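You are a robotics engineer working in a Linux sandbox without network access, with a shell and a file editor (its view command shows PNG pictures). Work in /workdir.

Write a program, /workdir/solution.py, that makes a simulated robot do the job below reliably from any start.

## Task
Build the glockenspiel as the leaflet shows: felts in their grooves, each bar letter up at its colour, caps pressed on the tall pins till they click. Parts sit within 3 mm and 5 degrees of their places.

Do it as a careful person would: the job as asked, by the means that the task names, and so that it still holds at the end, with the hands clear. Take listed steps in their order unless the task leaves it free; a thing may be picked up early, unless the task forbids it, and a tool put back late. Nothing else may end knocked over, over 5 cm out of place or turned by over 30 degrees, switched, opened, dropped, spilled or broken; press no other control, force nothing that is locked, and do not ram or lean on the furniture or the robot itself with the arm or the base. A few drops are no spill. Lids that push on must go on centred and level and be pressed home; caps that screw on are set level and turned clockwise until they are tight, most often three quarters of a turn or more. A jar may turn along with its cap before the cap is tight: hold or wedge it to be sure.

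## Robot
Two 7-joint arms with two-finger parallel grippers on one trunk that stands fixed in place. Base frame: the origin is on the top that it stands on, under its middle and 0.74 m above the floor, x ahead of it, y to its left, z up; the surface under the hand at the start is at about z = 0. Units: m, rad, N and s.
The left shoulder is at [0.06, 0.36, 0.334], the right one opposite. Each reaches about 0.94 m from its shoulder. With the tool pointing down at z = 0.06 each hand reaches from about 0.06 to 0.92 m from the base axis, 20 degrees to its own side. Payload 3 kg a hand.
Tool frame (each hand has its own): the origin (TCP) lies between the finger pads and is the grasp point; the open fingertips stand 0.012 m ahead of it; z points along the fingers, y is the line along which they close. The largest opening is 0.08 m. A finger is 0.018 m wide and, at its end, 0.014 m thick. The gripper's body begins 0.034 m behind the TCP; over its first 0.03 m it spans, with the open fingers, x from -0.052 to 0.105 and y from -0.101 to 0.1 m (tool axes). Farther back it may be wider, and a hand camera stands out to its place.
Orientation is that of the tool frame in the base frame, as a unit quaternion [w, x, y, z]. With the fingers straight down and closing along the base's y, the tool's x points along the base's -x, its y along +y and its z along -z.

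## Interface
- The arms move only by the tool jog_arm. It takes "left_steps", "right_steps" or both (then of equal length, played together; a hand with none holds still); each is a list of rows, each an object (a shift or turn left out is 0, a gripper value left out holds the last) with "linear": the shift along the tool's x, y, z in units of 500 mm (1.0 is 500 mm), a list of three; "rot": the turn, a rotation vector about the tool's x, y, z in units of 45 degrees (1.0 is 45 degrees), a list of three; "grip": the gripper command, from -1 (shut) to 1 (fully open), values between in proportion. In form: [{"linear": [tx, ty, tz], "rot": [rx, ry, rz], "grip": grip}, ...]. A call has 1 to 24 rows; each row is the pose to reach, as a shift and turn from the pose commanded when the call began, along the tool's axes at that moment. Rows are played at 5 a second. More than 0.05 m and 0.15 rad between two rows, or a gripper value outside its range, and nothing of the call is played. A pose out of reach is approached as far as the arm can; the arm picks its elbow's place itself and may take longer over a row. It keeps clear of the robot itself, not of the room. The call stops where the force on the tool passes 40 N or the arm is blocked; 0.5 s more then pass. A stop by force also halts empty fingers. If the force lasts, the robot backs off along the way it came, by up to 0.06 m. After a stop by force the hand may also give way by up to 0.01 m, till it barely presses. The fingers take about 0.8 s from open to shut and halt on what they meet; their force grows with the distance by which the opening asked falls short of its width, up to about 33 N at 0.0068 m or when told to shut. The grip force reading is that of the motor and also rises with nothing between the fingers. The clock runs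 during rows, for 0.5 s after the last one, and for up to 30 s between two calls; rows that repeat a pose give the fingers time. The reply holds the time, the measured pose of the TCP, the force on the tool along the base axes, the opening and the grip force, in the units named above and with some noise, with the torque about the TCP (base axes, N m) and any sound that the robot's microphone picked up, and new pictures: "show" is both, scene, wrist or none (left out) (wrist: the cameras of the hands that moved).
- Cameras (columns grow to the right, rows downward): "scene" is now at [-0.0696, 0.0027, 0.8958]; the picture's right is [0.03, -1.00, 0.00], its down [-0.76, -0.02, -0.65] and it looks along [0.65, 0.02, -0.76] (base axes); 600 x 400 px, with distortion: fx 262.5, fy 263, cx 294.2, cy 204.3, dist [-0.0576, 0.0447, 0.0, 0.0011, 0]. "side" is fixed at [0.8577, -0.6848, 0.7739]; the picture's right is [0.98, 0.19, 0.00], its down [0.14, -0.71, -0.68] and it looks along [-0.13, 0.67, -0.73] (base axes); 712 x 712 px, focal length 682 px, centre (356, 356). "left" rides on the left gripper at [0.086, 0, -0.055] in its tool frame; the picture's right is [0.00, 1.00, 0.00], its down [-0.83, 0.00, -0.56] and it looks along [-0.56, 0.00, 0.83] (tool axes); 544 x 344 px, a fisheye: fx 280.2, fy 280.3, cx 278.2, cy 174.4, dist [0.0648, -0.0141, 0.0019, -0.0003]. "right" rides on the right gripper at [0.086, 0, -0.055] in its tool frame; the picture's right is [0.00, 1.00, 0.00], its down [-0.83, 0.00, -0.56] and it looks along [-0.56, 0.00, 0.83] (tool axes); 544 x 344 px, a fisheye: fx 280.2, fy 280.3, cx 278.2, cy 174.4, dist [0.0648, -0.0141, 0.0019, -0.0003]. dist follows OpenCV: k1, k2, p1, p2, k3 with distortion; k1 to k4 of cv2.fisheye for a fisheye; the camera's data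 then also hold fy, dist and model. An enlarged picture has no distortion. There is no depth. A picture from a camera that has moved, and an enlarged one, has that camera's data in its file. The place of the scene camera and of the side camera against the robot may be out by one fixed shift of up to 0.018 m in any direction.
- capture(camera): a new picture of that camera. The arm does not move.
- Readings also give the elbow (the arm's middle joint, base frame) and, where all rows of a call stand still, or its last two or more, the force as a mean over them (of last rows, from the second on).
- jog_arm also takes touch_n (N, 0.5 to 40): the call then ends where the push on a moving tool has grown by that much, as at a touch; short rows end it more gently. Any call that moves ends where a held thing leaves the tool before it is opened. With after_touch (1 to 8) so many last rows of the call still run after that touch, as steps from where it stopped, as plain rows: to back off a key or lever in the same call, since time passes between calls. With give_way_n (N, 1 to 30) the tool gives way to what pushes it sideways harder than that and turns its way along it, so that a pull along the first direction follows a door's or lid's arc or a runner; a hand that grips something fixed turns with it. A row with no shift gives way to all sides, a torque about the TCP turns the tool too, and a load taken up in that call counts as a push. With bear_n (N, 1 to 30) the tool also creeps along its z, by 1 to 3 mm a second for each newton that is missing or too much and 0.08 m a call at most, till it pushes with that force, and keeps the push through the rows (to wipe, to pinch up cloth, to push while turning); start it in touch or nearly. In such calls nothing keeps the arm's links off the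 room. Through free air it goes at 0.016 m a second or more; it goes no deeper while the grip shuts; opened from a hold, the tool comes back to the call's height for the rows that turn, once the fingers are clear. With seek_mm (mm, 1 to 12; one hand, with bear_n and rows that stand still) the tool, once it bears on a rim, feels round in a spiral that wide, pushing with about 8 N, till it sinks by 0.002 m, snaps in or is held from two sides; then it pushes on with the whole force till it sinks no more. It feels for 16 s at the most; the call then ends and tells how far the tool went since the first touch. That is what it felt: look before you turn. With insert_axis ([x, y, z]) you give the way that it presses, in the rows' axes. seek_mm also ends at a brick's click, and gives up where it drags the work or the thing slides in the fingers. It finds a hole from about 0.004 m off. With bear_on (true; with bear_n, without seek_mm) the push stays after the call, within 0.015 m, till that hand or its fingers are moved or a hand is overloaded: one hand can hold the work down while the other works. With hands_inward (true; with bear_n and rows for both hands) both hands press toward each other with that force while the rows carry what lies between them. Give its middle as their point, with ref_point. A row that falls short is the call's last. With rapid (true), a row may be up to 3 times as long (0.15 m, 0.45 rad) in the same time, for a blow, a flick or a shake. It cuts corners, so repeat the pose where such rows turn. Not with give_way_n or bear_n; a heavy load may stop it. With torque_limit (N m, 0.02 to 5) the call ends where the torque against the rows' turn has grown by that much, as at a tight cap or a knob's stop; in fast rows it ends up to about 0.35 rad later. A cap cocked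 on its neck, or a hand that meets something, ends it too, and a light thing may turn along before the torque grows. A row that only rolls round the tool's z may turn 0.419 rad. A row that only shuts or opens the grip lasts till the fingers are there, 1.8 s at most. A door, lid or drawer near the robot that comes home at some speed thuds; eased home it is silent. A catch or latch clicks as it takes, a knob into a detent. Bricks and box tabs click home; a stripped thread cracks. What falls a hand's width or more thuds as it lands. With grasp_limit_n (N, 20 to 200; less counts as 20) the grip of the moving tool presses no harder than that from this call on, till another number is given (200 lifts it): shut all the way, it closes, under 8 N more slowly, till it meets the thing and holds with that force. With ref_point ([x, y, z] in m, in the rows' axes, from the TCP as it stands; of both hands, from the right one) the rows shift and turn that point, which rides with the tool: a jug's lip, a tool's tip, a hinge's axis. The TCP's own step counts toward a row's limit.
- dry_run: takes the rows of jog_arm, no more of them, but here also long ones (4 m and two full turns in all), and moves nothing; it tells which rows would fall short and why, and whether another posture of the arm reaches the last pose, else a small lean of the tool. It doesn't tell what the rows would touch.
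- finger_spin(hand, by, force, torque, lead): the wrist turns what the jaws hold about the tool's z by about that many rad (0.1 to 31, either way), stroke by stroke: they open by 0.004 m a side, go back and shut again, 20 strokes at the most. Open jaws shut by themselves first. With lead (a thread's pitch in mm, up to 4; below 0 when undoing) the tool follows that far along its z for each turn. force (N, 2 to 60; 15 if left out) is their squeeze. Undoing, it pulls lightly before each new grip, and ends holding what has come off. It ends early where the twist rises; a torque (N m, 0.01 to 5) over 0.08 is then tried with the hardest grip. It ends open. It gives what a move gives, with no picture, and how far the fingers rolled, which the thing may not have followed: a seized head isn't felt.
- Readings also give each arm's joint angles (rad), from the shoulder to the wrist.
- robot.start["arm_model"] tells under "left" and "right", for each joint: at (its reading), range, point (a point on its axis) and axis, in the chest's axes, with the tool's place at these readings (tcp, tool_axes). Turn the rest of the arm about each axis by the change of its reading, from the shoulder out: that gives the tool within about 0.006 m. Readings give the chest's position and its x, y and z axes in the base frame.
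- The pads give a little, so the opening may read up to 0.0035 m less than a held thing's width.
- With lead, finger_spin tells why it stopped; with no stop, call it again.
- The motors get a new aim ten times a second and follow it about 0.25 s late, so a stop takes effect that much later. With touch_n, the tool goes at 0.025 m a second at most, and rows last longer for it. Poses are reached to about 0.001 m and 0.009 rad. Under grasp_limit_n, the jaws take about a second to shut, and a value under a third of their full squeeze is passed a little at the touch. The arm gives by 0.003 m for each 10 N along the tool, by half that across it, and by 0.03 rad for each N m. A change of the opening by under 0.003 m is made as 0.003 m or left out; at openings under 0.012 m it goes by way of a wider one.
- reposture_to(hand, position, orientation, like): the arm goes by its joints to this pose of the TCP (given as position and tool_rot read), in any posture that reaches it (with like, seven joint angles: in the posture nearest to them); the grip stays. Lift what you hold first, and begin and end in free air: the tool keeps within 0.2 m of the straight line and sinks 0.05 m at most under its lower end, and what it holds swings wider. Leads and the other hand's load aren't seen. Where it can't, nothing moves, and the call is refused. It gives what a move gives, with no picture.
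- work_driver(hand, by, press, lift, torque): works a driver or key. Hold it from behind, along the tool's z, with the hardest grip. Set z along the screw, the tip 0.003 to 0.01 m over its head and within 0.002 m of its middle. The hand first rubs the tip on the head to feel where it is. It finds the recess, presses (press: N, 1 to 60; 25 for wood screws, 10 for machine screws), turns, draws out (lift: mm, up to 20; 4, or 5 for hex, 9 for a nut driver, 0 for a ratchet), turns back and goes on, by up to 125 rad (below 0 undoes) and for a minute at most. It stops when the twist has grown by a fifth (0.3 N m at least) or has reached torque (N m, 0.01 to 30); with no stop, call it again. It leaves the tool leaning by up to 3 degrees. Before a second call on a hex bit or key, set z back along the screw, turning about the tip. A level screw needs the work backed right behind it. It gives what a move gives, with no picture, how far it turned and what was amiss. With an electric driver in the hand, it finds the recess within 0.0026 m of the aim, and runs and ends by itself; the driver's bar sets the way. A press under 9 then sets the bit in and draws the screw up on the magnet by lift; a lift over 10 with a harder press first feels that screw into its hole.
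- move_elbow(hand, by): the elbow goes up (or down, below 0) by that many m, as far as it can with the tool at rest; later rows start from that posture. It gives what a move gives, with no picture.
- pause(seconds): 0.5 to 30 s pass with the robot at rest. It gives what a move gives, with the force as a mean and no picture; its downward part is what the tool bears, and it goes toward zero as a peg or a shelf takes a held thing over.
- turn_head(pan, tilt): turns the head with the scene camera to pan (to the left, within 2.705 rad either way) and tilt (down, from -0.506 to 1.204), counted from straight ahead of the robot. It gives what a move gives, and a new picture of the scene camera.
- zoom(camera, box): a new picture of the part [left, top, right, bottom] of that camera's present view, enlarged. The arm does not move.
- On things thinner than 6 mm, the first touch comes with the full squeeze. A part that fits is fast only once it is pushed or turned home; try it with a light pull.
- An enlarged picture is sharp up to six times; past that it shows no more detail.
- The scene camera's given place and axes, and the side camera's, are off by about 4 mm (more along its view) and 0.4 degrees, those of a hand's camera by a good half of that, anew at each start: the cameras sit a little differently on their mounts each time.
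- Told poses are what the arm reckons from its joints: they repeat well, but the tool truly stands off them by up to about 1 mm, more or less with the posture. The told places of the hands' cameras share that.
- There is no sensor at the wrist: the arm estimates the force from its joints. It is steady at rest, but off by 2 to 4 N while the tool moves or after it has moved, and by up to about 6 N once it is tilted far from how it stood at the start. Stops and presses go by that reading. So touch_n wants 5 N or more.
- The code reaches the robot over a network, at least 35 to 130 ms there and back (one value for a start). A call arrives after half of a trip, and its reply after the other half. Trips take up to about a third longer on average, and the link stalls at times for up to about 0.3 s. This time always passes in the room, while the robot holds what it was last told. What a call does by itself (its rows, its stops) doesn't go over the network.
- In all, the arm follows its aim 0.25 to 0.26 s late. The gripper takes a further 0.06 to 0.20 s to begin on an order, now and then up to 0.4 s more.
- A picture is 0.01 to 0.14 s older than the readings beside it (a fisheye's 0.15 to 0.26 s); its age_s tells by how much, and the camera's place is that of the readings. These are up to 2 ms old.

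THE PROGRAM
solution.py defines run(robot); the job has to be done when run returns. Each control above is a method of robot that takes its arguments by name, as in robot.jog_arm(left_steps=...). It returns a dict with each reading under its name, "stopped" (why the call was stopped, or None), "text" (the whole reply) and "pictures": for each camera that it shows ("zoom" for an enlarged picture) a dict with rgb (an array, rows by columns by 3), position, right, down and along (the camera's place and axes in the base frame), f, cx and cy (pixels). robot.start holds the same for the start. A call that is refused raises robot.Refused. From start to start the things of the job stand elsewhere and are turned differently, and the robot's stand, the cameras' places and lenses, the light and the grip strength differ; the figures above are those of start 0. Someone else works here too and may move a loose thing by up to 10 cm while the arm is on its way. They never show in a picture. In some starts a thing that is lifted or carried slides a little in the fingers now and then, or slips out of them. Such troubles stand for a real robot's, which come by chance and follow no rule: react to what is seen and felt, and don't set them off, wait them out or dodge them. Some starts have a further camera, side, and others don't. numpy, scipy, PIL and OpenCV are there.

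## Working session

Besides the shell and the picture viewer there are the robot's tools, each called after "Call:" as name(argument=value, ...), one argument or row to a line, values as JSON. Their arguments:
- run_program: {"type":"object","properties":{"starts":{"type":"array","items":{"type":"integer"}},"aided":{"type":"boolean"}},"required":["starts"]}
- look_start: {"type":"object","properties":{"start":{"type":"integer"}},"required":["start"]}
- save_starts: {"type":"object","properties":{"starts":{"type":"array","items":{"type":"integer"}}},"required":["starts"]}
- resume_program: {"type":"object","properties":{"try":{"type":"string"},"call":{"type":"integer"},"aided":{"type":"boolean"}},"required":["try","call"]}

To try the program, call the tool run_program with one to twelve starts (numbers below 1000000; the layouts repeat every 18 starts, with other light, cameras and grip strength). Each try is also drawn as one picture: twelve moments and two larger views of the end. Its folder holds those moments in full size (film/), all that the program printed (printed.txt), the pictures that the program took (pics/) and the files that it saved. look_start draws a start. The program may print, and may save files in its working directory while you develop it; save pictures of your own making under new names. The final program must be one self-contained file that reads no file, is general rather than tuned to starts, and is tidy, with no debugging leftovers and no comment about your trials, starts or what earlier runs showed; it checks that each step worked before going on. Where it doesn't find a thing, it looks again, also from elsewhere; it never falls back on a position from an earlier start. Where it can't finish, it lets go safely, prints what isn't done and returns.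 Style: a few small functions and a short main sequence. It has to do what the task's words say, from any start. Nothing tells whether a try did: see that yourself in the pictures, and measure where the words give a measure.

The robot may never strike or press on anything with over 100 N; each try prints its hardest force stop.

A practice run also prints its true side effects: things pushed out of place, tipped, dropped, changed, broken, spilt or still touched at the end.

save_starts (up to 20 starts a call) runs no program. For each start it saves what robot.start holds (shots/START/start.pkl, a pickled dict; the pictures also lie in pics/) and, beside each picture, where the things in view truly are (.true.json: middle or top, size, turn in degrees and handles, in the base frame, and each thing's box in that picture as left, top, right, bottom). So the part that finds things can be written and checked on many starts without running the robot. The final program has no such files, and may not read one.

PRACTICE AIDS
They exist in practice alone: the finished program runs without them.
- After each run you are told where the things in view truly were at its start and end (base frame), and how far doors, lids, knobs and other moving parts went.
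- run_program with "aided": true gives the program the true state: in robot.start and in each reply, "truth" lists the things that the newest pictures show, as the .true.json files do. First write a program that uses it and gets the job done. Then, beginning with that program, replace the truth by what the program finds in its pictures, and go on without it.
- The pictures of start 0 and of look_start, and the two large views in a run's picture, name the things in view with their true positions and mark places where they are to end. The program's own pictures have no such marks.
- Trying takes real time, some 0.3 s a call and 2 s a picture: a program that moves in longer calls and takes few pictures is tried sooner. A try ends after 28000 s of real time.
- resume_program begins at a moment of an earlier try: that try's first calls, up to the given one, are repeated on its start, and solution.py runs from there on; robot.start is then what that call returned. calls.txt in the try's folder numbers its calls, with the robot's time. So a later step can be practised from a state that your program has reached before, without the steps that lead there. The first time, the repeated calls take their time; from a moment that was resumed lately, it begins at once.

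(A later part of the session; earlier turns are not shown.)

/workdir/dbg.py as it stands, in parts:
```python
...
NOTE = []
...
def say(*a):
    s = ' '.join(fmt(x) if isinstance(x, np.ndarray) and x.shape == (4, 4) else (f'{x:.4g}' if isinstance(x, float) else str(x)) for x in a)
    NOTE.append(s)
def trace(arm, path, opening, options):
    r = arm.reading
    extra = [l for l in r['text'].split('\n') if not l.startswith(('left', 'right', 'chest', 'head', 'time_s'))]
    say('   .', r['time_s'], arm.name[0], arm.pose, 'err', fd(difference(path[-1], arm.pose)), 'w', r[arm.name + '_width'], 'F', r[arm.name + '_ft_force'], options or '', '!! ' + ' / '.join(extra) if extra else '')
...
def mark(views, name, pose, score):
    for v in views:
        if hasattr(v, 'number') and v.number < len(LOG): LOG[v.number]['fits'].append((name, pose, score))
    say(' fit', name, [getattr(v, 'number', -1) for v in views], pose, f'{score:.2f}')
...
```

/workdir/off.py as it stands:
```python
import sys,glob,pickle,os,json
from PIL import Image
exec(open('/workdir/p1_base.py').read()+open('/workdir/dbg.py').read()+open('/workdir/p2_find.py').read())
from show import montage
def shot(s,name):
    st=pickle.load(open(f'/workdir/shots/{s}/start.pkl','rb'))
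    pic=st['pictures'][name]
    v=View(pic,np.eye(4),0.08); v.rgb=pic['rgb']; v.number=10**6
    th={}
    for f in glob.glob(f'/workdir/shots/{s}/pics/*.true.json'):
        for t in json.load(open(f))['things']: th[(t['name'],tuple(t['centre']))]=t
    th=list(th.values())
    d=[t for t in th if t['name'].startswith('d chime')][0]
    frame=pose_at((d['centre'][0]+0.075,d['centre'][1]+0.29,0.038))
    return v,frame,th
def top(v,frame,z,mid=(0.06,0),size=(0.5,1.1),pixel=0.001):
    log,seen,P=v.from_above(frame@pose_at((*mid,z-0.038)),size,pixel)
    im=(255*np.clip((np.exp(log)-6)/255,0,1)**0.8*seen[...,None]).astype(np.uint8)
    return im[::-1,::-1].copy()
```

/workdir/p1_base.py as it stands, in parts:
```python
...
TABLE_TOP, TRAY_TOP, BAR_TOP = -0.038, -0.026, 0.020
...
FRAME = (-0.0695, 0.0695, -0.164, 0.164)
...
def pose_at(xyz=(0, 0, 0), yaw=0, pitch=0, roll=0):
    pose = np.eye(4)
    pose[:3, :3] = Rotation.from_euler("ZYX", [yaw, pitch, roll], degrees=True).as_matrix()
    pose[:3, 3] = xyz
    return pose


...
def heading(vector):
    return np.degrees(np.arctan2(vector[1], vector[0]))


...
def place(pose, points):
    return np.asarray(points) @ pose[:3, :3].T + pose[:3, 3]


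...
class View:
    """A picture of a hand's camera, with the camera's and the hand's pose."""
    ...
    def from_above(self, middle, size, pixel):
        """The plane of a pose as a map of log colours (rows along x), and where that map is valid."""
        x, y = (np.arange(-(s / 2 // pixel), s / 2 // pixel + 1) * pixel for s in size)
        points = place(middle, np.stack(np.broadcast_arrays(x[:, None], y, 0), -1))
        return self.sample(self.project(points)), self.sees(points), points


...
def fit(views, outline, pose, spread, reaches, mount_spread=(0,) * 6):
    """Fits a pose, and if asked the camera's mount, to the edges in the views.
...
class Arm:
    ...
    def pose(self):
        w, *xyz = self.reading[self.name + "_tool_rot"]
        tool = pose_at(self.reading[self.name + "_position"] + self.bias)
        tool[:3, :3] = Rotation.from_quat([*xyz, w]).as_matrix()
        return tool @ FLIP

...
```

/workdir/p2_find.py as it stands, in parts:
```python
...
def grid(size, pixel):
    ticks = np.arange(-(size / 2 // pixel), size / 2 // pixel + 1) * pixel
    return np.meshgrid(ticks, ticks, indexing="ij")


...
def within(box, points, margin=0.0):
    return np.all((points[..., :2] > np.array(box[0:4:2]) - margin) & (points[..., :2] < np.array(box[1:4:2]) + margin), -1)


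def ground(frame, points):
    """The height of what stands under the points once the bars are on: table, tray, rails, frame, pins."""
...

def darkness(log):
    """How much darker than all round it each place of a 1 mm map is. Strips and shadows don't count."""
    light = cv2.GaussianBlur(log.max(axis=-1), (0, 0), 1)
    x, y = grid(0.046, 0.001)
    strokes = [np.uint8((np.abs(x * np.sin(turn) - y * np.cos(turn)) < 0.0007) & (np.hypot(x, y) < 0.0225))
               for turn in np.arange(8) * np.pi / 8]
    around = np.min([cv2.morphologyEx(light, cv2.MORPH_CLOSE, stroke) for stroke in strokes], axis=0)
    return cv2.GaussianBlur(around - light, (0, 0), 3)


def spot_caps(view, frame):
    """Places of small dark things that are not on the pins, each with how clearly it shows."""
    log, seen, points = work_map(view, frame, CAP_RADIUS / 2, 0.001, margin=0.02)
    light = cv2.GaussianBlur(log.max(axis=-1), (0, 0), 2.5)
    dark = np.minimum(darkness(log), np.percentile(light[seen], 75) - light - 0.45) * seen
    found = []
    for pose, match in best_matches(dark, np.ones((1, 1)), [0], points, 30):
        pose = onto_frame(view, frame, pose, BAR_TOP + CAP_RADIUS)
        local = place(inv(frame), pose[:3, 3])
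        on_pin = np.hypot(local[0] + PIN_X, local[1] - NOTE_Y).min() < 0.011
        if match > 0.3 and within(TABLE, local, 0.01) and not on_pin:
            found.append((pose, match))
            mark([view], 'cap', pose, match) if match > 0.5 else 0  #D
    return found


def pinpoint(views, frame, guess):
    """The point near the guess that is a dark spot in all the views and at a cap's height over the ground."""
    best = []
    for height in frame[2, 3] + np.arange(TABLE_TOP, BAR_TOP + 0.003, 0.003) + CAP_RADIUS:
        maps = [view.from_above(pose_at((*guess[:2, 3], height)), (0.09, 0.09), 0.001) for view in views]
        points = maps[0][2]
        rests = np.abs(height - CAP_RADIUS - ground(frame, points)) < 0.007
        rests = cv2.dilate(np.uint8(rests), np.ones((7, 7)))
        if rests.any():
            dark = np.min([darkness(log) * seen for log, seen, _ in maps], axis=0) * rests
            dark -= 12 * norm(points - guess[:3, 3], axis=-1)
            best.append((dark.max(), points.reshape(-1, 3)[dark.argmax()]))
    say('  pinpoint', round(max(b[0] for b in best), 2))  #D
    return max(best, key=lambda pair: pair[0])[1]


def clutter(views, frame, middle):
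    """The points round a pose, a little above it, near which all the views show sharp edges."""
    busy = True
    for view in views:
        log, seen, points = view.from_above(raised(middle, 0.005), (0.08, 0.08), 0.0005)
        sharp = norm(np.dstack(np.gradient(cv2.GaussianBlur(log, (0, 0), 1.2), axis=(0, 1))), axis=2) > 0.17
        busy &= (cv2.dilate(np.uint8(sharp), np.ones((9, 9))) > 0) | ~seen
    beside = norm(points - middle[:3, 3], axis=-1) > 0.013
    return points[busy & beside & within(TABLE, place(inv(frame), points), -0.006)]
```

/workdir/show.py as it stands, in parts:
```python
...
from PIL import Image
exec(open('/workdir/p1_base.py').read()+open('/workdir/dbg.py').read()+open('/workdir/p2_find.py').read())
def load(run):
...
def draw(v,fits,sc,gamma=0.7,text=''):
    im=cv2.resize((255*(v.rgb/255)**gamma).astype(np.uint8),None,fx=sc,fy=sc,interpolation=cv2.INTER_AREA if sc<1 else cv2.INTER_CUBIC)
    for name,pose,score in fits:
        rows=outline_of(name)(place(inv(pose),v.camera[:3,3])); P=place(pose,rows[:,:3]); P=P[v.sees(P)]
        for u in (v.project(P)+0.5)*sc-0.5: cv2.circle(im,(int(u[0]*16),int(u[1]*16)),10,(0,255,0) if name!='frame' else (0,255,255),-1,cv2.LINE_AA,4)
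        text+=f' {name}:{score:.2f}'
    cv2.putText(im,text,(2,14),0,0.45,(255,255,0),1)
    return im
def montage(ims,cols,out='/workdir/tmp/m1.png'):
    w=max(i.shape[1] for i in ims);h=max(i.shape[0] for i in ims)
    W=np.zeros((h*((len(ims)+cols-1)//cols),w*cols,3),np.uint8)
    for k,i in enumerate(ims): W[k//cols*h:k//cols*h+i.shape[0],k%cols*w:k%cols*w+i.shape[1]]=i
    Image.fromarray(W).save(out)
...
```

Call:
run_program(
  starts=[0,3,9,14],
)

```text
start 0: the program ran to its end; ended at 1116 s after 587 calls; force stops 0; side effects: none; picture: runs/009_start0/film.png
truly, at the start (base frame, m): felt strip middle [0.722, 0.01, 0.019], turned 90.0 degrees; felt strip middle [0.769, 0.01, 0.019], turned 90.0 degrees; low c chime bar middle [0.63, -0.28, 0.024], turned -180.0 degrees; d chime bar middle [0.52, -0.28, 0.024], turned -180.0 degrees; e chime bar middle [0.685, -0.28, 0.024], turned 180.0 degrees; f chime bar middle [0.575, -0.28, 0.024], turned -180.0 degrees; g chime bar middle [0.63, 0.3, 0.024], turned -180.0 degrees; a chime bar middle [0.52, 0.3, 0.024], turned -180.0 degrees; b chime bar middle [0.685, 0.3, 0.024], turned -180.0 degrees; high c chime bar middle [0.575, 0.3, 0.024], turned -180.0 degrees; pin cap middle [0.775, -0.194, 0.019], turned 129.0 degrees; pin cap middle [0.81, -0.222, 0.007], turned 117.0 degrees; pin cap middle [0.795, -0.354, 0.019], turned 130.0 degrees; pin cap middle [0.707, -0.4, 0.007], turned -4.0 degrees; pin cap middle [0.758, 0.21, 0.021], turned -90.0 degrees; pin cap middle [0.826, 0.244, 0.007], turned 110.0 degrees
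truly, at the end (base frame, m): felt strip middle [0.566, 0.01, 0.045], turned 87.0 degrees; felt strip middle [0.623, 0.011, 0.045], turned 93.0 degrees; low c chime bar middle [0.595, -0.115, 0.055], turned 90.0 degrees; d chime bar middle [0.595, -0.079, 0.055], turned 90.0 degrees; e chime bar middle [0.595, -0.043, 0.055], turned 90.0 degrees; f chime bar middle [0.594, -0.007, 0.055], turned 90.0 degrees; g chime bar middle [0.596, 0.029, 0.055], turned 90.0 degrees; a chime bar middle [0.596, 0.064, 0.055], turned 90.0 degrees; b chime bar middle [0.596, 0.101, 0.055], turned 90.0 degrees; high c chime bar middle [0.596, 0.137, 0.055], turned 90.0 degrees; pin cap middle [0.775, -0.194, 0.019], turned 129.0 degrees; pin cap middle [0.81, -0.222, 0.007], turned 117.0 degrees; pin cap middle [0.795, -0.354, 0.019], turned 130.0 degrees; pin cap middle [0.707, -0.4, 0.007], turned -4.0 degrees; pin cap middle [0.545, 0.313, 0.019], turned -82.0 degrees; pin cap middle [0.598, 0.275, 0.019], turned -85.0 degrees
Stopped: the cap of high C was not found. Not done: the cap of high C, the cap of B, the cap of A, the cap of G, the cap of F, the cap of E, the cap of D, the cap of low C.

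start 3: the program ran to its end; ended at 744 s after 404 calls; force stops 0; side effects: none; picture: runs/009_start3/film.png
truly, at the start (base frame, m): felt strip middle [0.722, 0.01, 0.019], turned 90.0 degrees; felt strip middle [0.769, 0.01, 0.019], turned 90.0 degrees; low c chime bar middle [0.63, -0.28, 0.024], turned 180.0 degrees; d chime bar middle [0.52, -0.28, 0.024], turned 180.0 degrees; e chime bar middle [0.685, -0.28, 0.024], turned 180.0 degrees; f chime bar middle [0.575, -0.28, 0.024], turned 180.0 degrees; g chime bar middle [0.63, 0.3, 0.024], turned 180.0 degrees; a chime bar middle [0.52, 0.3, 0.024], turned 180.0 degrees; b chime bar middle [0.685, 0.3, 0.024], turned 180.0 degrees; high c chime bar middle [0.575, 0.3, 0.024], turned 180.0 degrees; pin cap middle [0.758, -0.19, 0.021], turned -90.0 degrees; pin cap middle [0.73, -0.219, 0.019], turned -29.0 degrees; pin cap middle [0.787, -0.31, 0.019], turned 158.0 degrees; pin cap middle [0.786, -0.415, 0.007], turned -14.0 degrees; pin cap middle [0.816, 0.236, 0.007], turned -25.0 degrees; pin cap middle [0.816, 0.284, 0.007], turned 40.0 degrees
truly, at the end (base frame, m): felt strip middle [0.567, 0.01, 0.045], turned 87.0 degrees; felt strip middle [0.624, 0.01, 0.045], turned 93.0 degrees; low c chime bar middle [0.596, -0.117, 0.055], turned 90.0 degrees; d chime bar middle [0.595, -0.081, 0.055], turned 90.0 degrees; e chime bar middle [0.595, -0.044, 0.055], turned 89.0 degrees; f chime bar middle [0.595, -0.008, 0.055], turned 90.0 degrees; g chime bar middle [0.596, 0.028, 0.055], turned 90.0 degrees; a chime bar middle [0.596, 0.064, 0.055], turned 90.0 degrees; b chime bar middle [0.596, 0.099, 0.055], turned 90.0 degrees; high c chime bar middle [0.595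, 0.136, 0.055], turned 90.0 degrees; pin cap middle [0.6, -0.273, 0.019], turned -91.0 degrees; pin cap middle [0.729, -0.222, 0.019], turned -116.0 degrees; pin cap middle [0.786, -0.313, 0.019], turned -117.0 degrees; pin cap middle [0.597, -0.297, 0.019], turned 90.0 degrees; pin cap middle [0.816, 0.236, 0.007], turned -25.0 degrees; pin cap middle [0.816, 0.284, 0.007], turned 40.0 degrees
Stopped: the cap of high C was not found. Not done: the cap of high C, the cap of B, the cap of A, the cap of G, the cap of F, the cap of E, the cap of D, the cap of low C.

start 9: the program ran to its end; ended at 339 s after 170 calls; force stops 0; side effects: none; picture: runs/009_start9/film.png
truly, at the start (base frame, m): felt strip middle [0.722, 0.01, 0.019], turned 90.0 degrees; felt strip middle [0.769, 0.01, 0.019], turned 90.0 degrees; low c chime bar middle [0.63, -0.28, 0.024], turned 180.0 degrees; d chime bar middle [0.52, -0.28, 0.024], turned 180.0 degrees; e chime bar middle [0.685, -0.28, 0.024], turned 180.0 degrees; f chime bar middle [0.575, -0.28, 0.024], turned 180.0 degrees; g chime bar middle [0.63, 0.3, 0.024], turned 180.0 degrees; a chime bar middle [0.52, 0.3, 0.024], turned 180.0 degrees; b chime bar middle [0.685, 0.3, 0.024], turned 180.0 degrees; high c chime bar middle [0.575, 0.3, 0.024], turned 180.0 degrees; pin cap middle [0.742, -0.239, 0.019], turned -71.0 degrees; pin cap middle [0.719, -0.274, 0.019], turned 122.0 degrees; pin cap middle [0.814, -0.362, 0.009], turned 19.0 degrees; pin cap middle [0.817, -0.401, 0.007], turned -134.0 degrees; pin cap middle [0.758, 0.21, 0.021], turned -90.0 degrees; pin cap middle [0.817, 0.239, 0.007], turned -99.0 degrees
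truly, at the end (base frame, m): felt strip middle [0.566, 0.011, 0.045], turned 87.0 degrees; felt strip middle [0.623, 0.01, 0.045], turned 93.0 degrees; low c chime bar middle [0.63, -0.28, 0.024], turned -180.0 degrees; d chime bar middle [0.52, -0.28, 0.024], turned -180.0 degrees; e chime bar middle [0.685, -0.28, 0.024], turned 180.0 degrees; f chime bar middle [0.575, -0.28, 0.024], turned -180.0 degrees; g chime bar middle [0.63, 0.3, 0.024], turned 180.0 degrees; a chime bar middle [0.52, 0.3, 0.024], turned 180.0 degrees; b chime bar middle [0.685, 0.3, 0.024], turned 180.0 degrees; high c chime bar middle [0.575, 0.3, 0.024], turned 180.0 degrees; pin cap middle [0.739, -0.24, 0.019], turned -159.0 degrees; pin cap middle [0.716, -0.276, 0.019], turned -149.0 degrees; pin cap middle [0.814, -0.362, 0.009], turned 19.0 degrees; pin cap middle [0.817, -0.401, 0.007], turned -134.0 degrees; pin cap middle [0.758, 0.21, 0.021], turned -90.0 degrees; pin cap middle [0.817, 0.239, 0.007], turned -99.0 degrees
the far felt: the fingers are 17 mm apart, not 10; looking again
the far felt: the fingers are 17 mm apart, not 10; looking again
the far felt: the fingers are 17 mm apart, not 10; looking again
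the far felt: the fingers met something on the way down; looking again
the far felt: the fingers are 17 mm apart, not 10; looking again
the far felt: the fingers are 17 mm apart, not 10; looking again
the far felt: the fingers are 17 mm apart, not 10; looking again
the far felt: the fingers are 17 mm apart, not 10; looking again
the far felt: the fingers are 17 mm apart, not 10; looking again
the far felt: the fingers are 17 mm apart, not 10; looking again
the far felt: the fingers are 17 mm apart, not 10; looking again
the far felt: the fingers are 17 mm apart, not 10; looking again
the far felt: the fingers are 17 mm apart, not 10; looking again
Stopped: the far felt could not be fitted. Not done: the far felt, bar low C, bar D, bar E, bar F, bar G, bar A, bar B, bar high C, the cap of high C, the cap of B, the cap of A, the cap of G, the cap of F, the cap of E, the cap of D, the cap of low C.

start 14: the program ran to its end; ended at 1079 s after 573 calls; force stops 0; side effects: none; picture: runs/009_start14/film.png
truly, at the start (base frame, m): felt strip middle [0.722, 0.01, 0.019], turned 90.0 degrees; felt strip middle [0.769, 0.01, 0.019], turned 90.0 degrees; low c chime bar middle [0.63, -0.28, 0.024], turned -180.0 degrees; d chime bar middle [0.52, -0.28, 0.024], turned -180.0 degrees; e chime bar middle [0.685, -0.28, 0.024], turned 180.0 degrees; f chime bar middle [0.575, -0.28, 0.024], turned -180.0 degrees; g chime bar middle [0.63, 0.3, 0.024], turned -180.0 degrees; a chime bar middle [0.52, 0.3, 0.024], turned -180.0 degrees; b chime bar middle [0.685, 0.3, 0.024], turned -180.0 degrees; high c chime bar middle [0.575, 0.3, 0.024], turned -180.0 degrees; pin cap middle [0.779, -0.193, 0.019], turned 144.0 degrees; pin cap middle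 [0.73, -0.276, 0.019], turned -121.0 degrees; pin cap middle [0.784, -0.31, 0.019], turned -179.0 degrees; pin cap middle [0.719, -0.446, 0.007], turned -103.0 degrees; pin cap middle [0.758, 0.21, 0.021], turned -90.0 degrees; pin cap middle [0.808, 0.245, 0.007], turned 14.0 degrees
truly, at the end (base frame, m): felt strip middle [0.567, 0.01, 0.045], turned 87.0 degrees; felt strip middle [0.623, 0.01, 0.045], turned 93.0 degrees; low c chime bar middle [0.595, -0.116, 0.055], turned 90.0 degrees; d chime bar middle [0.595, -0.08, 0.055], turned 90.0 degrees; e chime bar middle [0.595, -0.043, 0.055], turned 90.0 degrees; f chime bar middle [0.596, -0.007, 0.055], turned 90.0 degrees; g chime bar middle [0.596, 0.029, 0.055], turned 90.0 degrees; a chime bar middle [0.596, 0.063, 0.055], turned 90.0 degrees; b chime bar middle [0.596, 0.1, 0.055], turned 90.0 degrees; high c chime bar middle [0.596, 0.137, 0.055], turned 90.0 degrees; pin cap middle [0.776, -0.193, 0.019], turned -180.0 degrees; pin cap middle [0.72, -0.279, 0.019], turned -161.0 degrees; pin cap middle [0.784, -0.307, 0.019], turned 91.0 degrees; pin cap middle [0.719, -0.446, 0.007], turned -103.0 degrees; pin cap middle [0.561, 0.137, 0.071], turned -89.0 degrees; pin cap middle [0.808, 0.245, 0.007], turned 14.0 degrees
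the cap of B: the fingers are 0 mm apart, not 14; looking again
the cap of B: the fingers are 0 mm apart, not 14; looking again
Stopped: the cap of B was not found. Not done: the cap of B, the cap of A, the cap of G, the cap of F, the cap of E, the cap of D, the cap of low C.
```

```bash
cd /workdir && cat > tr.py <<'E'
# usage: tr.py RUN_START [part substring] : trace without plain moves and wide-view candidates
import sys,glob,re
r,_,st=sys.argv[1].partition('_')
t=open(glob.glob(f'runs/{int(r):03d}_start{st}/trace.txt')[0]).read().split('===== ')
moves='-m' in sys.argv
want=[a for a in sys.argv[2:] if a!='-m']
for sec in t:
    if want and not any(sec.split('\n')[0].endswith(w) for w in want): continue
    for l in sec.split('\n'):
        if l.startswith('   view') or l.startswith('  match') or re.match(r' fit cap \[\d+\].*0.00 0.00 0.00\)',l) or re.match(r' fit bar\d \[\d+\].* 0\.[0-2]\d$',l): continue
        if l.startswith('   .'):
            if '!!' not in l and not moves: continue
            l=re.sub(r'; the commanded pose.*','',l); l=l.replace('the force on the tool changed by as much as was asked','TOUCH').replace(' (left hand)','').replace(' (right hand)','').replace('it sank and bears again, or is held from two sides','SANK').replace('the left tool went since the first touch','went').replace('the right tool went since the first touch','went')
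            l=re.sub(r'err \[(\S+ \S+ \S+) \|[^\]]*\]',r'e[\1]',l)
        print(l[:260])
E
python3 tr.py 9_14 "cap of high C" | cut -c1-200; python3 tr.py 9_14 "cap of B" | head -40 | cut -c1-150
```

```text
the cap of high C
  pinpoint 1.08
 fit cap [55, 56] (758.0 209.4 17.1 | -180.00 -0.36 179.74) 0.87
  local [163.4 199.9 -20.7] axis 144 -1 next 0.45
  plan (0.0, '(758.0 209.4 26.1 | 0.00 0.00 0.00)', (0, 0, 0, 0))
  pinpoint 0.94
 fit cap [57, 58] (594.9 299.2 20.0 | -0.00 0.35 -0.04) 0.91
  local [  0.4 289.9 -17.8] axis 6 1 next 0.89
  plan (0.02, '(594.9 299.2 29.0 | 0.00 0.00 0.00)', (0, 0, 0, 1))
 fit cap [59] (561.8 135.3 84.5 | 0.21 -1.75 -0.25) 0.81
  in hand (0.1 0.1 -9.3 | -0.00 -1.30 -0.00) (0.0 0.0 -9.0 | 0.00 0.00 0.00) flipped 0.7627
  depth [ 0.58877698  0.06393306 -5.50056307]
   . 370.4 l (562.8 135.0 77.0 | -0.00 1.49 -0.11) e[1.53 -0.24 -5.56] w 0.0132 F [-1.7, -0.4, 0.8] {'bear_n': 30, 'seek_mm': 3} !! went: [0.0016, 0.0001, -0.0028] / heard: snap / stopped in row 10: S
  depth [  1.97015239  -0.21241482 -11.10098088]
 fit cap [60, 61] (561.0 135.1 69.8 | 0.08 0.08 -0.13) 0.82
  local [-33.7 125.8  32. ] axis 57 1 next 0
  cap off [ 0.3 -0.2  1.5]

the cap of B
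  pinpoint 1.05
 fit cap [63, 64] (753.3 421.1 7.2 | -180.00 0.33 -179.16) 0.41
  local [159.  411.6 -30.6] axis -69 -1 next 0.37
  pinpoint 1.37
 fit cap [65, 66] (819.0 318.6 6.6 | -98.90 89.55 -171.10) 0.46
  local [224.5 309.  -31.2] axis 72 -0.01 next 0.42
  pinpoint 0.9
 fit cap [67, 68] (645.0 82.2 56.9 | 0.75 88.56 -0.75) 0.24
  local [50.2 72.8 19.1] axis 2 0.03 next 0.24
  pinpoint 1.05
 fit cap [70, 71] (658.9 -25.2 60.8 | -0.11 89.73 -179.89) 0.39
  local [ 63.  -35.9  22.7] axis 180 -0 next 0.3
  pinpoint 0.73
 fit cap [72, 73] (662.4 -24.6 57.2 | 179.99 0.36 178.03) 0.35
  local [ 66.6 -35.3  19.1] axis 80 -1 next 0.33
  pinpoint 0.93
 fit cap [74, 75] (721.5 -448.2 6.0 | -179.99 1.09 -179.11) 0.49
  local [ 125.4 -459.   -32.1] axis -39 -1 next 0.44
  pinpoint 0.47
 fit cap [77, 78] (634.6 83.6 63.9 | 3.13 89.41 -3.13) 0.31
  local [39.8 74.3 26.1] axis 6 0.01 next 0.26
  pinpoint 0.49
 fit cap [79, 80] (637.2 86.3 64.6 | -179.92 89.98 -0.08) 0.30
  local [42.4 76.9 26.8] axis -180 0 next 0.27
  pinpoint 0.39
 fit cap [81, 82] (546.4 84.7 63.6 | -118.12 89.77 -1.88) 0.27
  local [-48.4  75.5  25.8] axis -116 0 next 0.26
  pinpoint 0.88
 fit cap [84, 85] (651.0 13.8 55.6 | 91.44 89.38 178.56) 0.37
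  local [55.1  3.1 17.5] axis -87 -0.01 next 0.32
  pinpoint 0.68
 fit cap [86, 87] (719.8 -277.6 10.9 | -59.10 89.52 -0.90) 0.44
  local [ 123.8 -288.3  -27.2] axis -58 0.01 next 0.44
  pinpoint 0.77
 fit cap [88, 89] (543.6 11.2 54.7 | 165.05 89.92 164.95) 0.44
  local [-52.3   0.5  16.6] axis 0 -0 next 0.32
  pinpoint 0.88
 fit cap [91, 92] (588.0 49.4 57.4 | 0.82 89.19 179.18) 0.27
  local [-6.8 40.1 19.7] axis -178 -0.01 next 0.26
```

```bash
cd /workdir && python3 show.py 9_14 6 0.42 55 56 57 58 63 64 65 66 74 75 86 87 59 60 61; grep mount runs/009_*/trace.txt
```

```text
runs/009_start0/trace.txt:mount [0.79 -1.41 -4.41 | -0.06 -0.08 0.06]
runs/009_start0/trace.txt:mount [0.01 -0.08 2.13 | -0.13 0.08 -0.25]
runs/009_start14/trace.txt:mount [1.42 -0.32 0.62 | -0.03 0.00 -0.00]
runs/009_start14/trace.txt:mount [0.71 -0.01 1.03 | -0.24 0.23 -0.03]
runs/009_start3/trace.txt:mount [1.56 0.12 -4.40 | -0.14 -0.48 -0.05]
runs/009_start3/trace.txt:mount [0.83 -0.95 -5.23 | -0.27 -0.35 -0.24]
runs/009_start9/trace.txt:mount [2.10 -0.21 -3.84 | -0.19 -0.03 0.41]
runs/009_start9/trace.txt:mount [-0.12 -0.27 2.39 | -0.18 -0.08 0.03]
```

View /workdir/tmp/m1.png

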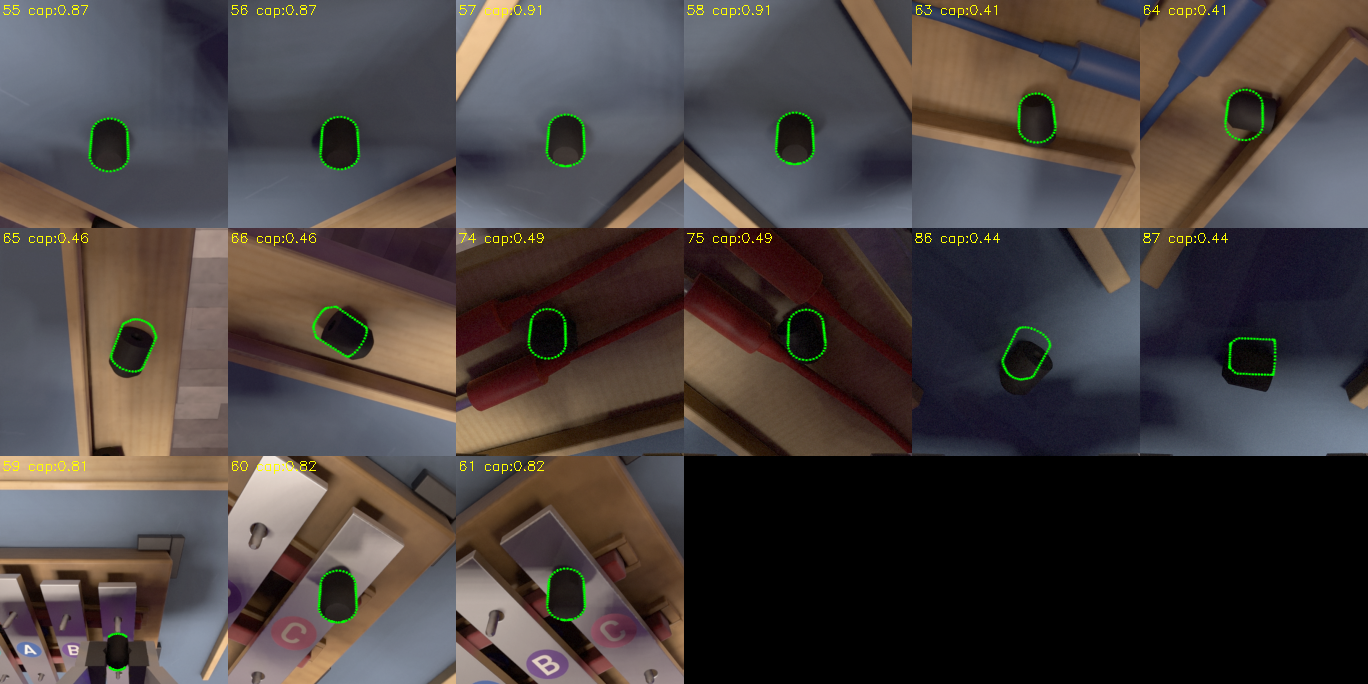

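```bash
cd /workdir && python3 - <<'E'
s=open('p2_find.py').read()
a=s.index('def darkness'); b=s.index('def spot_caps')
s=s[:a]+'''def darkness(log, most=np.inf):
    """How much darker than all round it each place of a 1 mm map is. Strips and shadows don't count."""
    light = cv2.GaussianBlur(log.max(axis=-1), (0, 0), 1)
    x, y = grid(0.046, 0.001)
    strokes = [np.uint8((np.abs(x * np.sin(turn) - y * np.cos(turn)) < 0.0007) & (np.hypot(x, y) < 0.0225))
               for turn in np.arange(8) * np.pi / 8]
    around = np.min([cv2.morphologyEx(light, cv2.MORPH_CLOSE, stroke) for stroke in strokes], axis=0)
    return cv2.GaussianBlur(np.minimum(around - light, most), (0, 0), 3.5)


'''+s[b:]
a=s.index('def pinpoint'); b=s.index('def clutter')
s=s[:a]+'''def pinpoint(views, frame, guess):
    """The point near the guess that is a dark spot in all the views and at a cap's height over the ground."""
    best = []
    for level in frame[2, 3] + np.array([TABLE_TOP, TRAY_TOP, 0, BAR_TOP - 0.002]):
        maps = [view.from_above(pose_at((*guess[:2, 3], level + 0.0075)), (0.09, 0.09), 0.001) for view in views]
        points = maps[0][2]
        rests = cv2.dilate(np.uint8(np.abs(level - ground(frame, points)) < 0.003), np.ones((7, 7)))
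        dark = np.min([darkness(log, 0.6) * seen for log, seen, _ in maps], axis=0) * rests
        dark -= 8 * norm(points - guess[:3, 3], axis=-1)
        best.append((dark.max(), points.reshape(-1, 3)[dark.argmax()]))
    say('  pinpoint', round(max(b[0] for b in best), 2))  #D
    return max(best, key=lambda pair: pair[0])[1]


def fit_cap(views, starts):
    """The best pose and score of a cap that starts out in any of these poses."""
    reaches = (0.005, 0.003, 0.002, 0.001, 0.0005)
    fits = [fit(views, cap_outline, start, (0.0015, 0.004, 0.004, 20, 2, 0) if lies(start) else (0.004, 0.004, 0.002, 2, 2, 0), reaches)[:2]
            for start in starts]
    cap, score = max(fits, key=lambda pair: pair[1])
    mark(views, 'cap', cap, score); say('  axis', round(heading(cap[:3, 2])), round(cap[2, 2], 2), 'next', round(max([0] + [s for p, s in fits if p[:3, 2] @ cap[:3, 2] < 0.7]), 2))  #D
    return cap, score


def lies(cap):
    return abs(cap[2, 2]) < 0.7


def attitudes(point):
    """A cap's poses at a point: lying in twelve directions, upright and upside down."""
    return [pose_at(point, yaw, 90) for yaw in range(0, 360, 30)] + [pose_at(point), pose_at(point, 0, 180)]


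'''+s[b:]
open('p2_find.py','w').write(s)
E
cat > t10.py <<'E'
from off import *
import show,time
ims=[];k=0
for run in sys.argv[1].split(','):
    L,view=show.load(run); seen=[]
    for n in range(len(L)-1):
        if not(L[n]['fits'] and L[n+1]['fits'] and L[n]['fits'][-1][0]=='cap' and L[n+1]['fits'][-1][0]=='cap' and np.array_equal(L[n]['fits'][-1][1],L[n+1]['fits'][-1][1])): continue
        V=[]
        for m in (n,n+1):
            v=view(m); w=View(dict(v.info['pic'],rgb=v.rgb),v.info['mount'],v.info['opening']); w.rgb=v.rgb; V.append(w)
        f=L[n]['frame']; guess=pose_at(V[0].hand[:3,3]-(0,0,0.06)); l=place(inv(f),guess[:3,3])
        if within(FRAME,l,0.03) and '-f' not in sys.argv: continue
        if any(norm(l-o)<0.004 for o in seen) and '-a' not in sys.argv: continue
        seen.append(l)
        NOTE.clear(); p=pinpoint(V,f,guess); cap,s=fit_cap(V,attitudes(p))
        print(k,run,n,np.round(place(inv(f),cap[:3,3])*1000,1),np.round((cap[:3,3]-p)*1000,1),f"old {L[n]['fits'][-1][2]:.2f} new {s:.2f}",NOTE[-1],NOTE[0])
        ims+=[show.draw(v,[('cap',cap,s)],0.5,text=str(k))[60:230,50:220].copy() for v in V]; cv2.putText(ims[-2],f'{k} {s:.2f}',(2,14),0,0.5,(255,255,0)); k+=1
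montage(ims,8)
E
python3 t10.py 9_0,9_3,9_14
```

```text
0 9_0 56 [162.5 200.2 -17.9] [1.9 0.3 0.6] old 0.74 new 0.74   axis -40 1 next 0.74   pinpoint 0.53
1 9_0 58 [  0.3 289.6 -18. ] [1.6 0.3 0.5] old 0.76 new 0.77   axis 33 1 next 0.76   pinpoint 0.53
2 9_0 67 [181.5 416.9 -31.5] [ 0.8  2.  -1. ] old 0.42 new 0.70   axis 83 -0 next 0.57   pinpoint 0.47
3 9_0 70 [ 179.3 -203.8  -19.8] [ 6.6  1.1 -1.3] old 0.42 new 0.68   axis 36 0 next 0.55   pinpoint 0.5
4 9_0 74 [ 111.1 -411.1  -31.5] [-1.  2. -1.] old 0.39 new 0.69   axis 87 0.01 next 0.51   pinpoint 0.51
5 9_0 86 [ 199.4 -365.3  -19.5] [ 1.6  3.3 -1. ] old 0.41 new 0.69   axis -138 -0.01 next 0.46   pinpoint 0.5
6 9_0 102 [ 215.1 -233.3  -31.4] [-0.4  2.5 -0.9] old 0.48 new 0.73   axis 117 -0 next 0.49   pinpoint 0.49
7 9_0 105 [221.9 272.5 -31.4] [ 0.2 -0.2 -0.9] old 0.79 new 0.74   axis 142 -0.02 next 0.53   pinpoint 0.45
8 9_0 110 [  1.8 266.8 -19.3] [ 6.1  1.8 -0.8] old 0.36 new 0.66   axis 5 0.01 next 0.5   pinpoint 0.4
9 9_0 112 [221.7 272.6 -31.3] [ 1.1 -1.1 -0.8] old 0.45 new 0.79   axis 142 -0.02 next 0.6   pinpoint 0.48
10 9_0 152 [-50.3 303.3 -19.5] [ 5.8  2.1 -1. ] old 0.43 new 0.69   axis -173 0.01 next 0.45   pinpoint 0.39
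11 9_0 189 [181.4 419.3 -31.8] [-1.6 -4.8 -1.3] old 0.27 new 0.41   axis 84 -0.02 next 0.4   pinpoint 0.27
12 9_0 191 [181.4 416.7 -31.7] [-1.4 -4.8 -1.2] old 0.36 new 0.66   axis 82 -0 next 0.47   pinpoint 0.36
13 9_0 205 [182.  417.3 -30.2] [-0.2 -1.6  0.3] old 0.41 new 0.70   axis 83 0.01 next 0.59   pinpoint 0.52
14 9_3 57 [214.2 422.  -31.6] [ 0.7  2.1 -1.1] old 0.43 new 0.82   axis 80 0.01 next 0.52   pinpoint 0.48
15 9_3 59 [220.5 226.3 -31.5] [ 1.8 -2.5 -1. ] old 0.46 new 0.78   axis -25 -0 next 0.51   pinpoint 0.5
16 9_3 61 [220.6 274.2 -31.9] [ 1.2 -2.3 -1.4] old 0.42 new 0.80   axis -51 0.03 next 0.56   pinpoint 0.49
17 9_3 64 [ 162.7 -200.4  -18.5] [ 1.7  0.3 -0. ] old 0.76 new 0.78   axis -21 1 next 0.76   pinpoint 0.53
18 9_3 66 [  -0.  -289.5  -18.3] [ 2.4 -0.5  0.2] old 0.74 new 0.75   axis 42 1 next 0.74   pinpoint 0.49
19 9_3 77 [ 190.5 -425.4  -31.5] [-0.1 -0.7 -1. ] old 0.76 new 0.76   axis 77 -0.02 next 0.5   pinpoint 0.51
20 9_3 82 [   1.  -307.5  -19.6] [ 0.1  0.2 -1.1] old 0.36 new 0.76   axis -2 0.01 next 0.56   pinpoint 0.51
21 9_3 98 [ 133.4 -231.9  -19.5] [ 5.7 -2.  -1. ] old 0.33 new 0.77   axis -22 0.01 next 0.47   pinpoint 0.51
22 9_3 100 [ 190.2 -323.9  -19.5] [-3.5  1.9 -1. ] old 0.42 new 0.74   axis 149 -0 next 0.52   pinpoint 0.48
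23 9_3 117 [241.8 291.2 -31.1] [-0.8 -4.5 -0.6] old 0.43 new 0.85   axis -123 0.02 next 0.58   pinpoint 0.42
24 9_14 55 [163.4 199.9 -18.1] [ 0.5 -0.2  0.4] old 0.87 new 0.89   axis -32 1 next 0.87   pinpoint 0.55
25 9_14 57 [  0.4 289.9 -17.8] [1.5 1.  0.7] old 0.91 new 0.90   axis 13 1 next 0.89   pinpoint 0.55
26 9_14 63 [159.7 409.8 -31.4] [ 0.1 -1.2 -0.9] old 0.41 new 0.61   axis 111 0.01 next 0.48   pinpoint 0.48
27 9_14 65 [223.  304.1 -31.2] [ 0.4 -1.2 -0.7] old 0.46 new 0.93   axis -108 -0 next 0.53   pinpoint 0.5
28 9_14 74 [ 123.7 -456.2  -32.1] [-1.4  3.1 -1.6] old 0.49 new 0.62   axis 167 0.02 next 0.51   pinpoint 0.46
29 9_14 86 [ 124.9 -289.6  -19.6] [ 5.  -2.2 -1.1] old 0.44 new 0.68   axis -72 0.02 next 0.48   pinpoint 0.46
30 9_14 98 [ 180.3 -203.3  -19.3] [ 5.   2.9 -0.8] old 0.43 new 0.75   axis 87 0.01 next 0.59   pinpoint 0.46
31 9_14 112 [ 188.8 -316.8  -19.7] [-3.2  3.1 -1.2] old 0.44 new 0.75   axis -174 0.04 next 0.47   pinpoint 0.51
32 9_14 128 [214.1 235.1 -30.4] [-2.2 -0.2  0.1] old 0.46 new 0.55   axis -85 -0.03 next 0.43   pinpoint 0.48
33 9_14 149 [ 125.8 -459.2  -32.2] [ 1.   1.8 -1.7] old 0.46 new 0.43   axis -118 0.01 next 0.42   pinpoint 0.45
34 9_14 175 [160.3 412.9 -32. ] [-2.3 -3.3 -1.5] old 0.37 new 0.31   axis -107 -1 next 0.28   pinpoint 0.22
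35 9_14 197 [160.  410.2 -30.9] [ 0.1 -6.3 -0.4] old 0.35 new 0.61   axis 111 0.02 next 0.42   pinpoint 0.37
36 9_14 213 [172.1 441.3 -30.6] [ 0.1 -3.  -0.1] old 0.43 new 0.27   axis 36 -0.01 next 0.26   pinpoint 0.17
```

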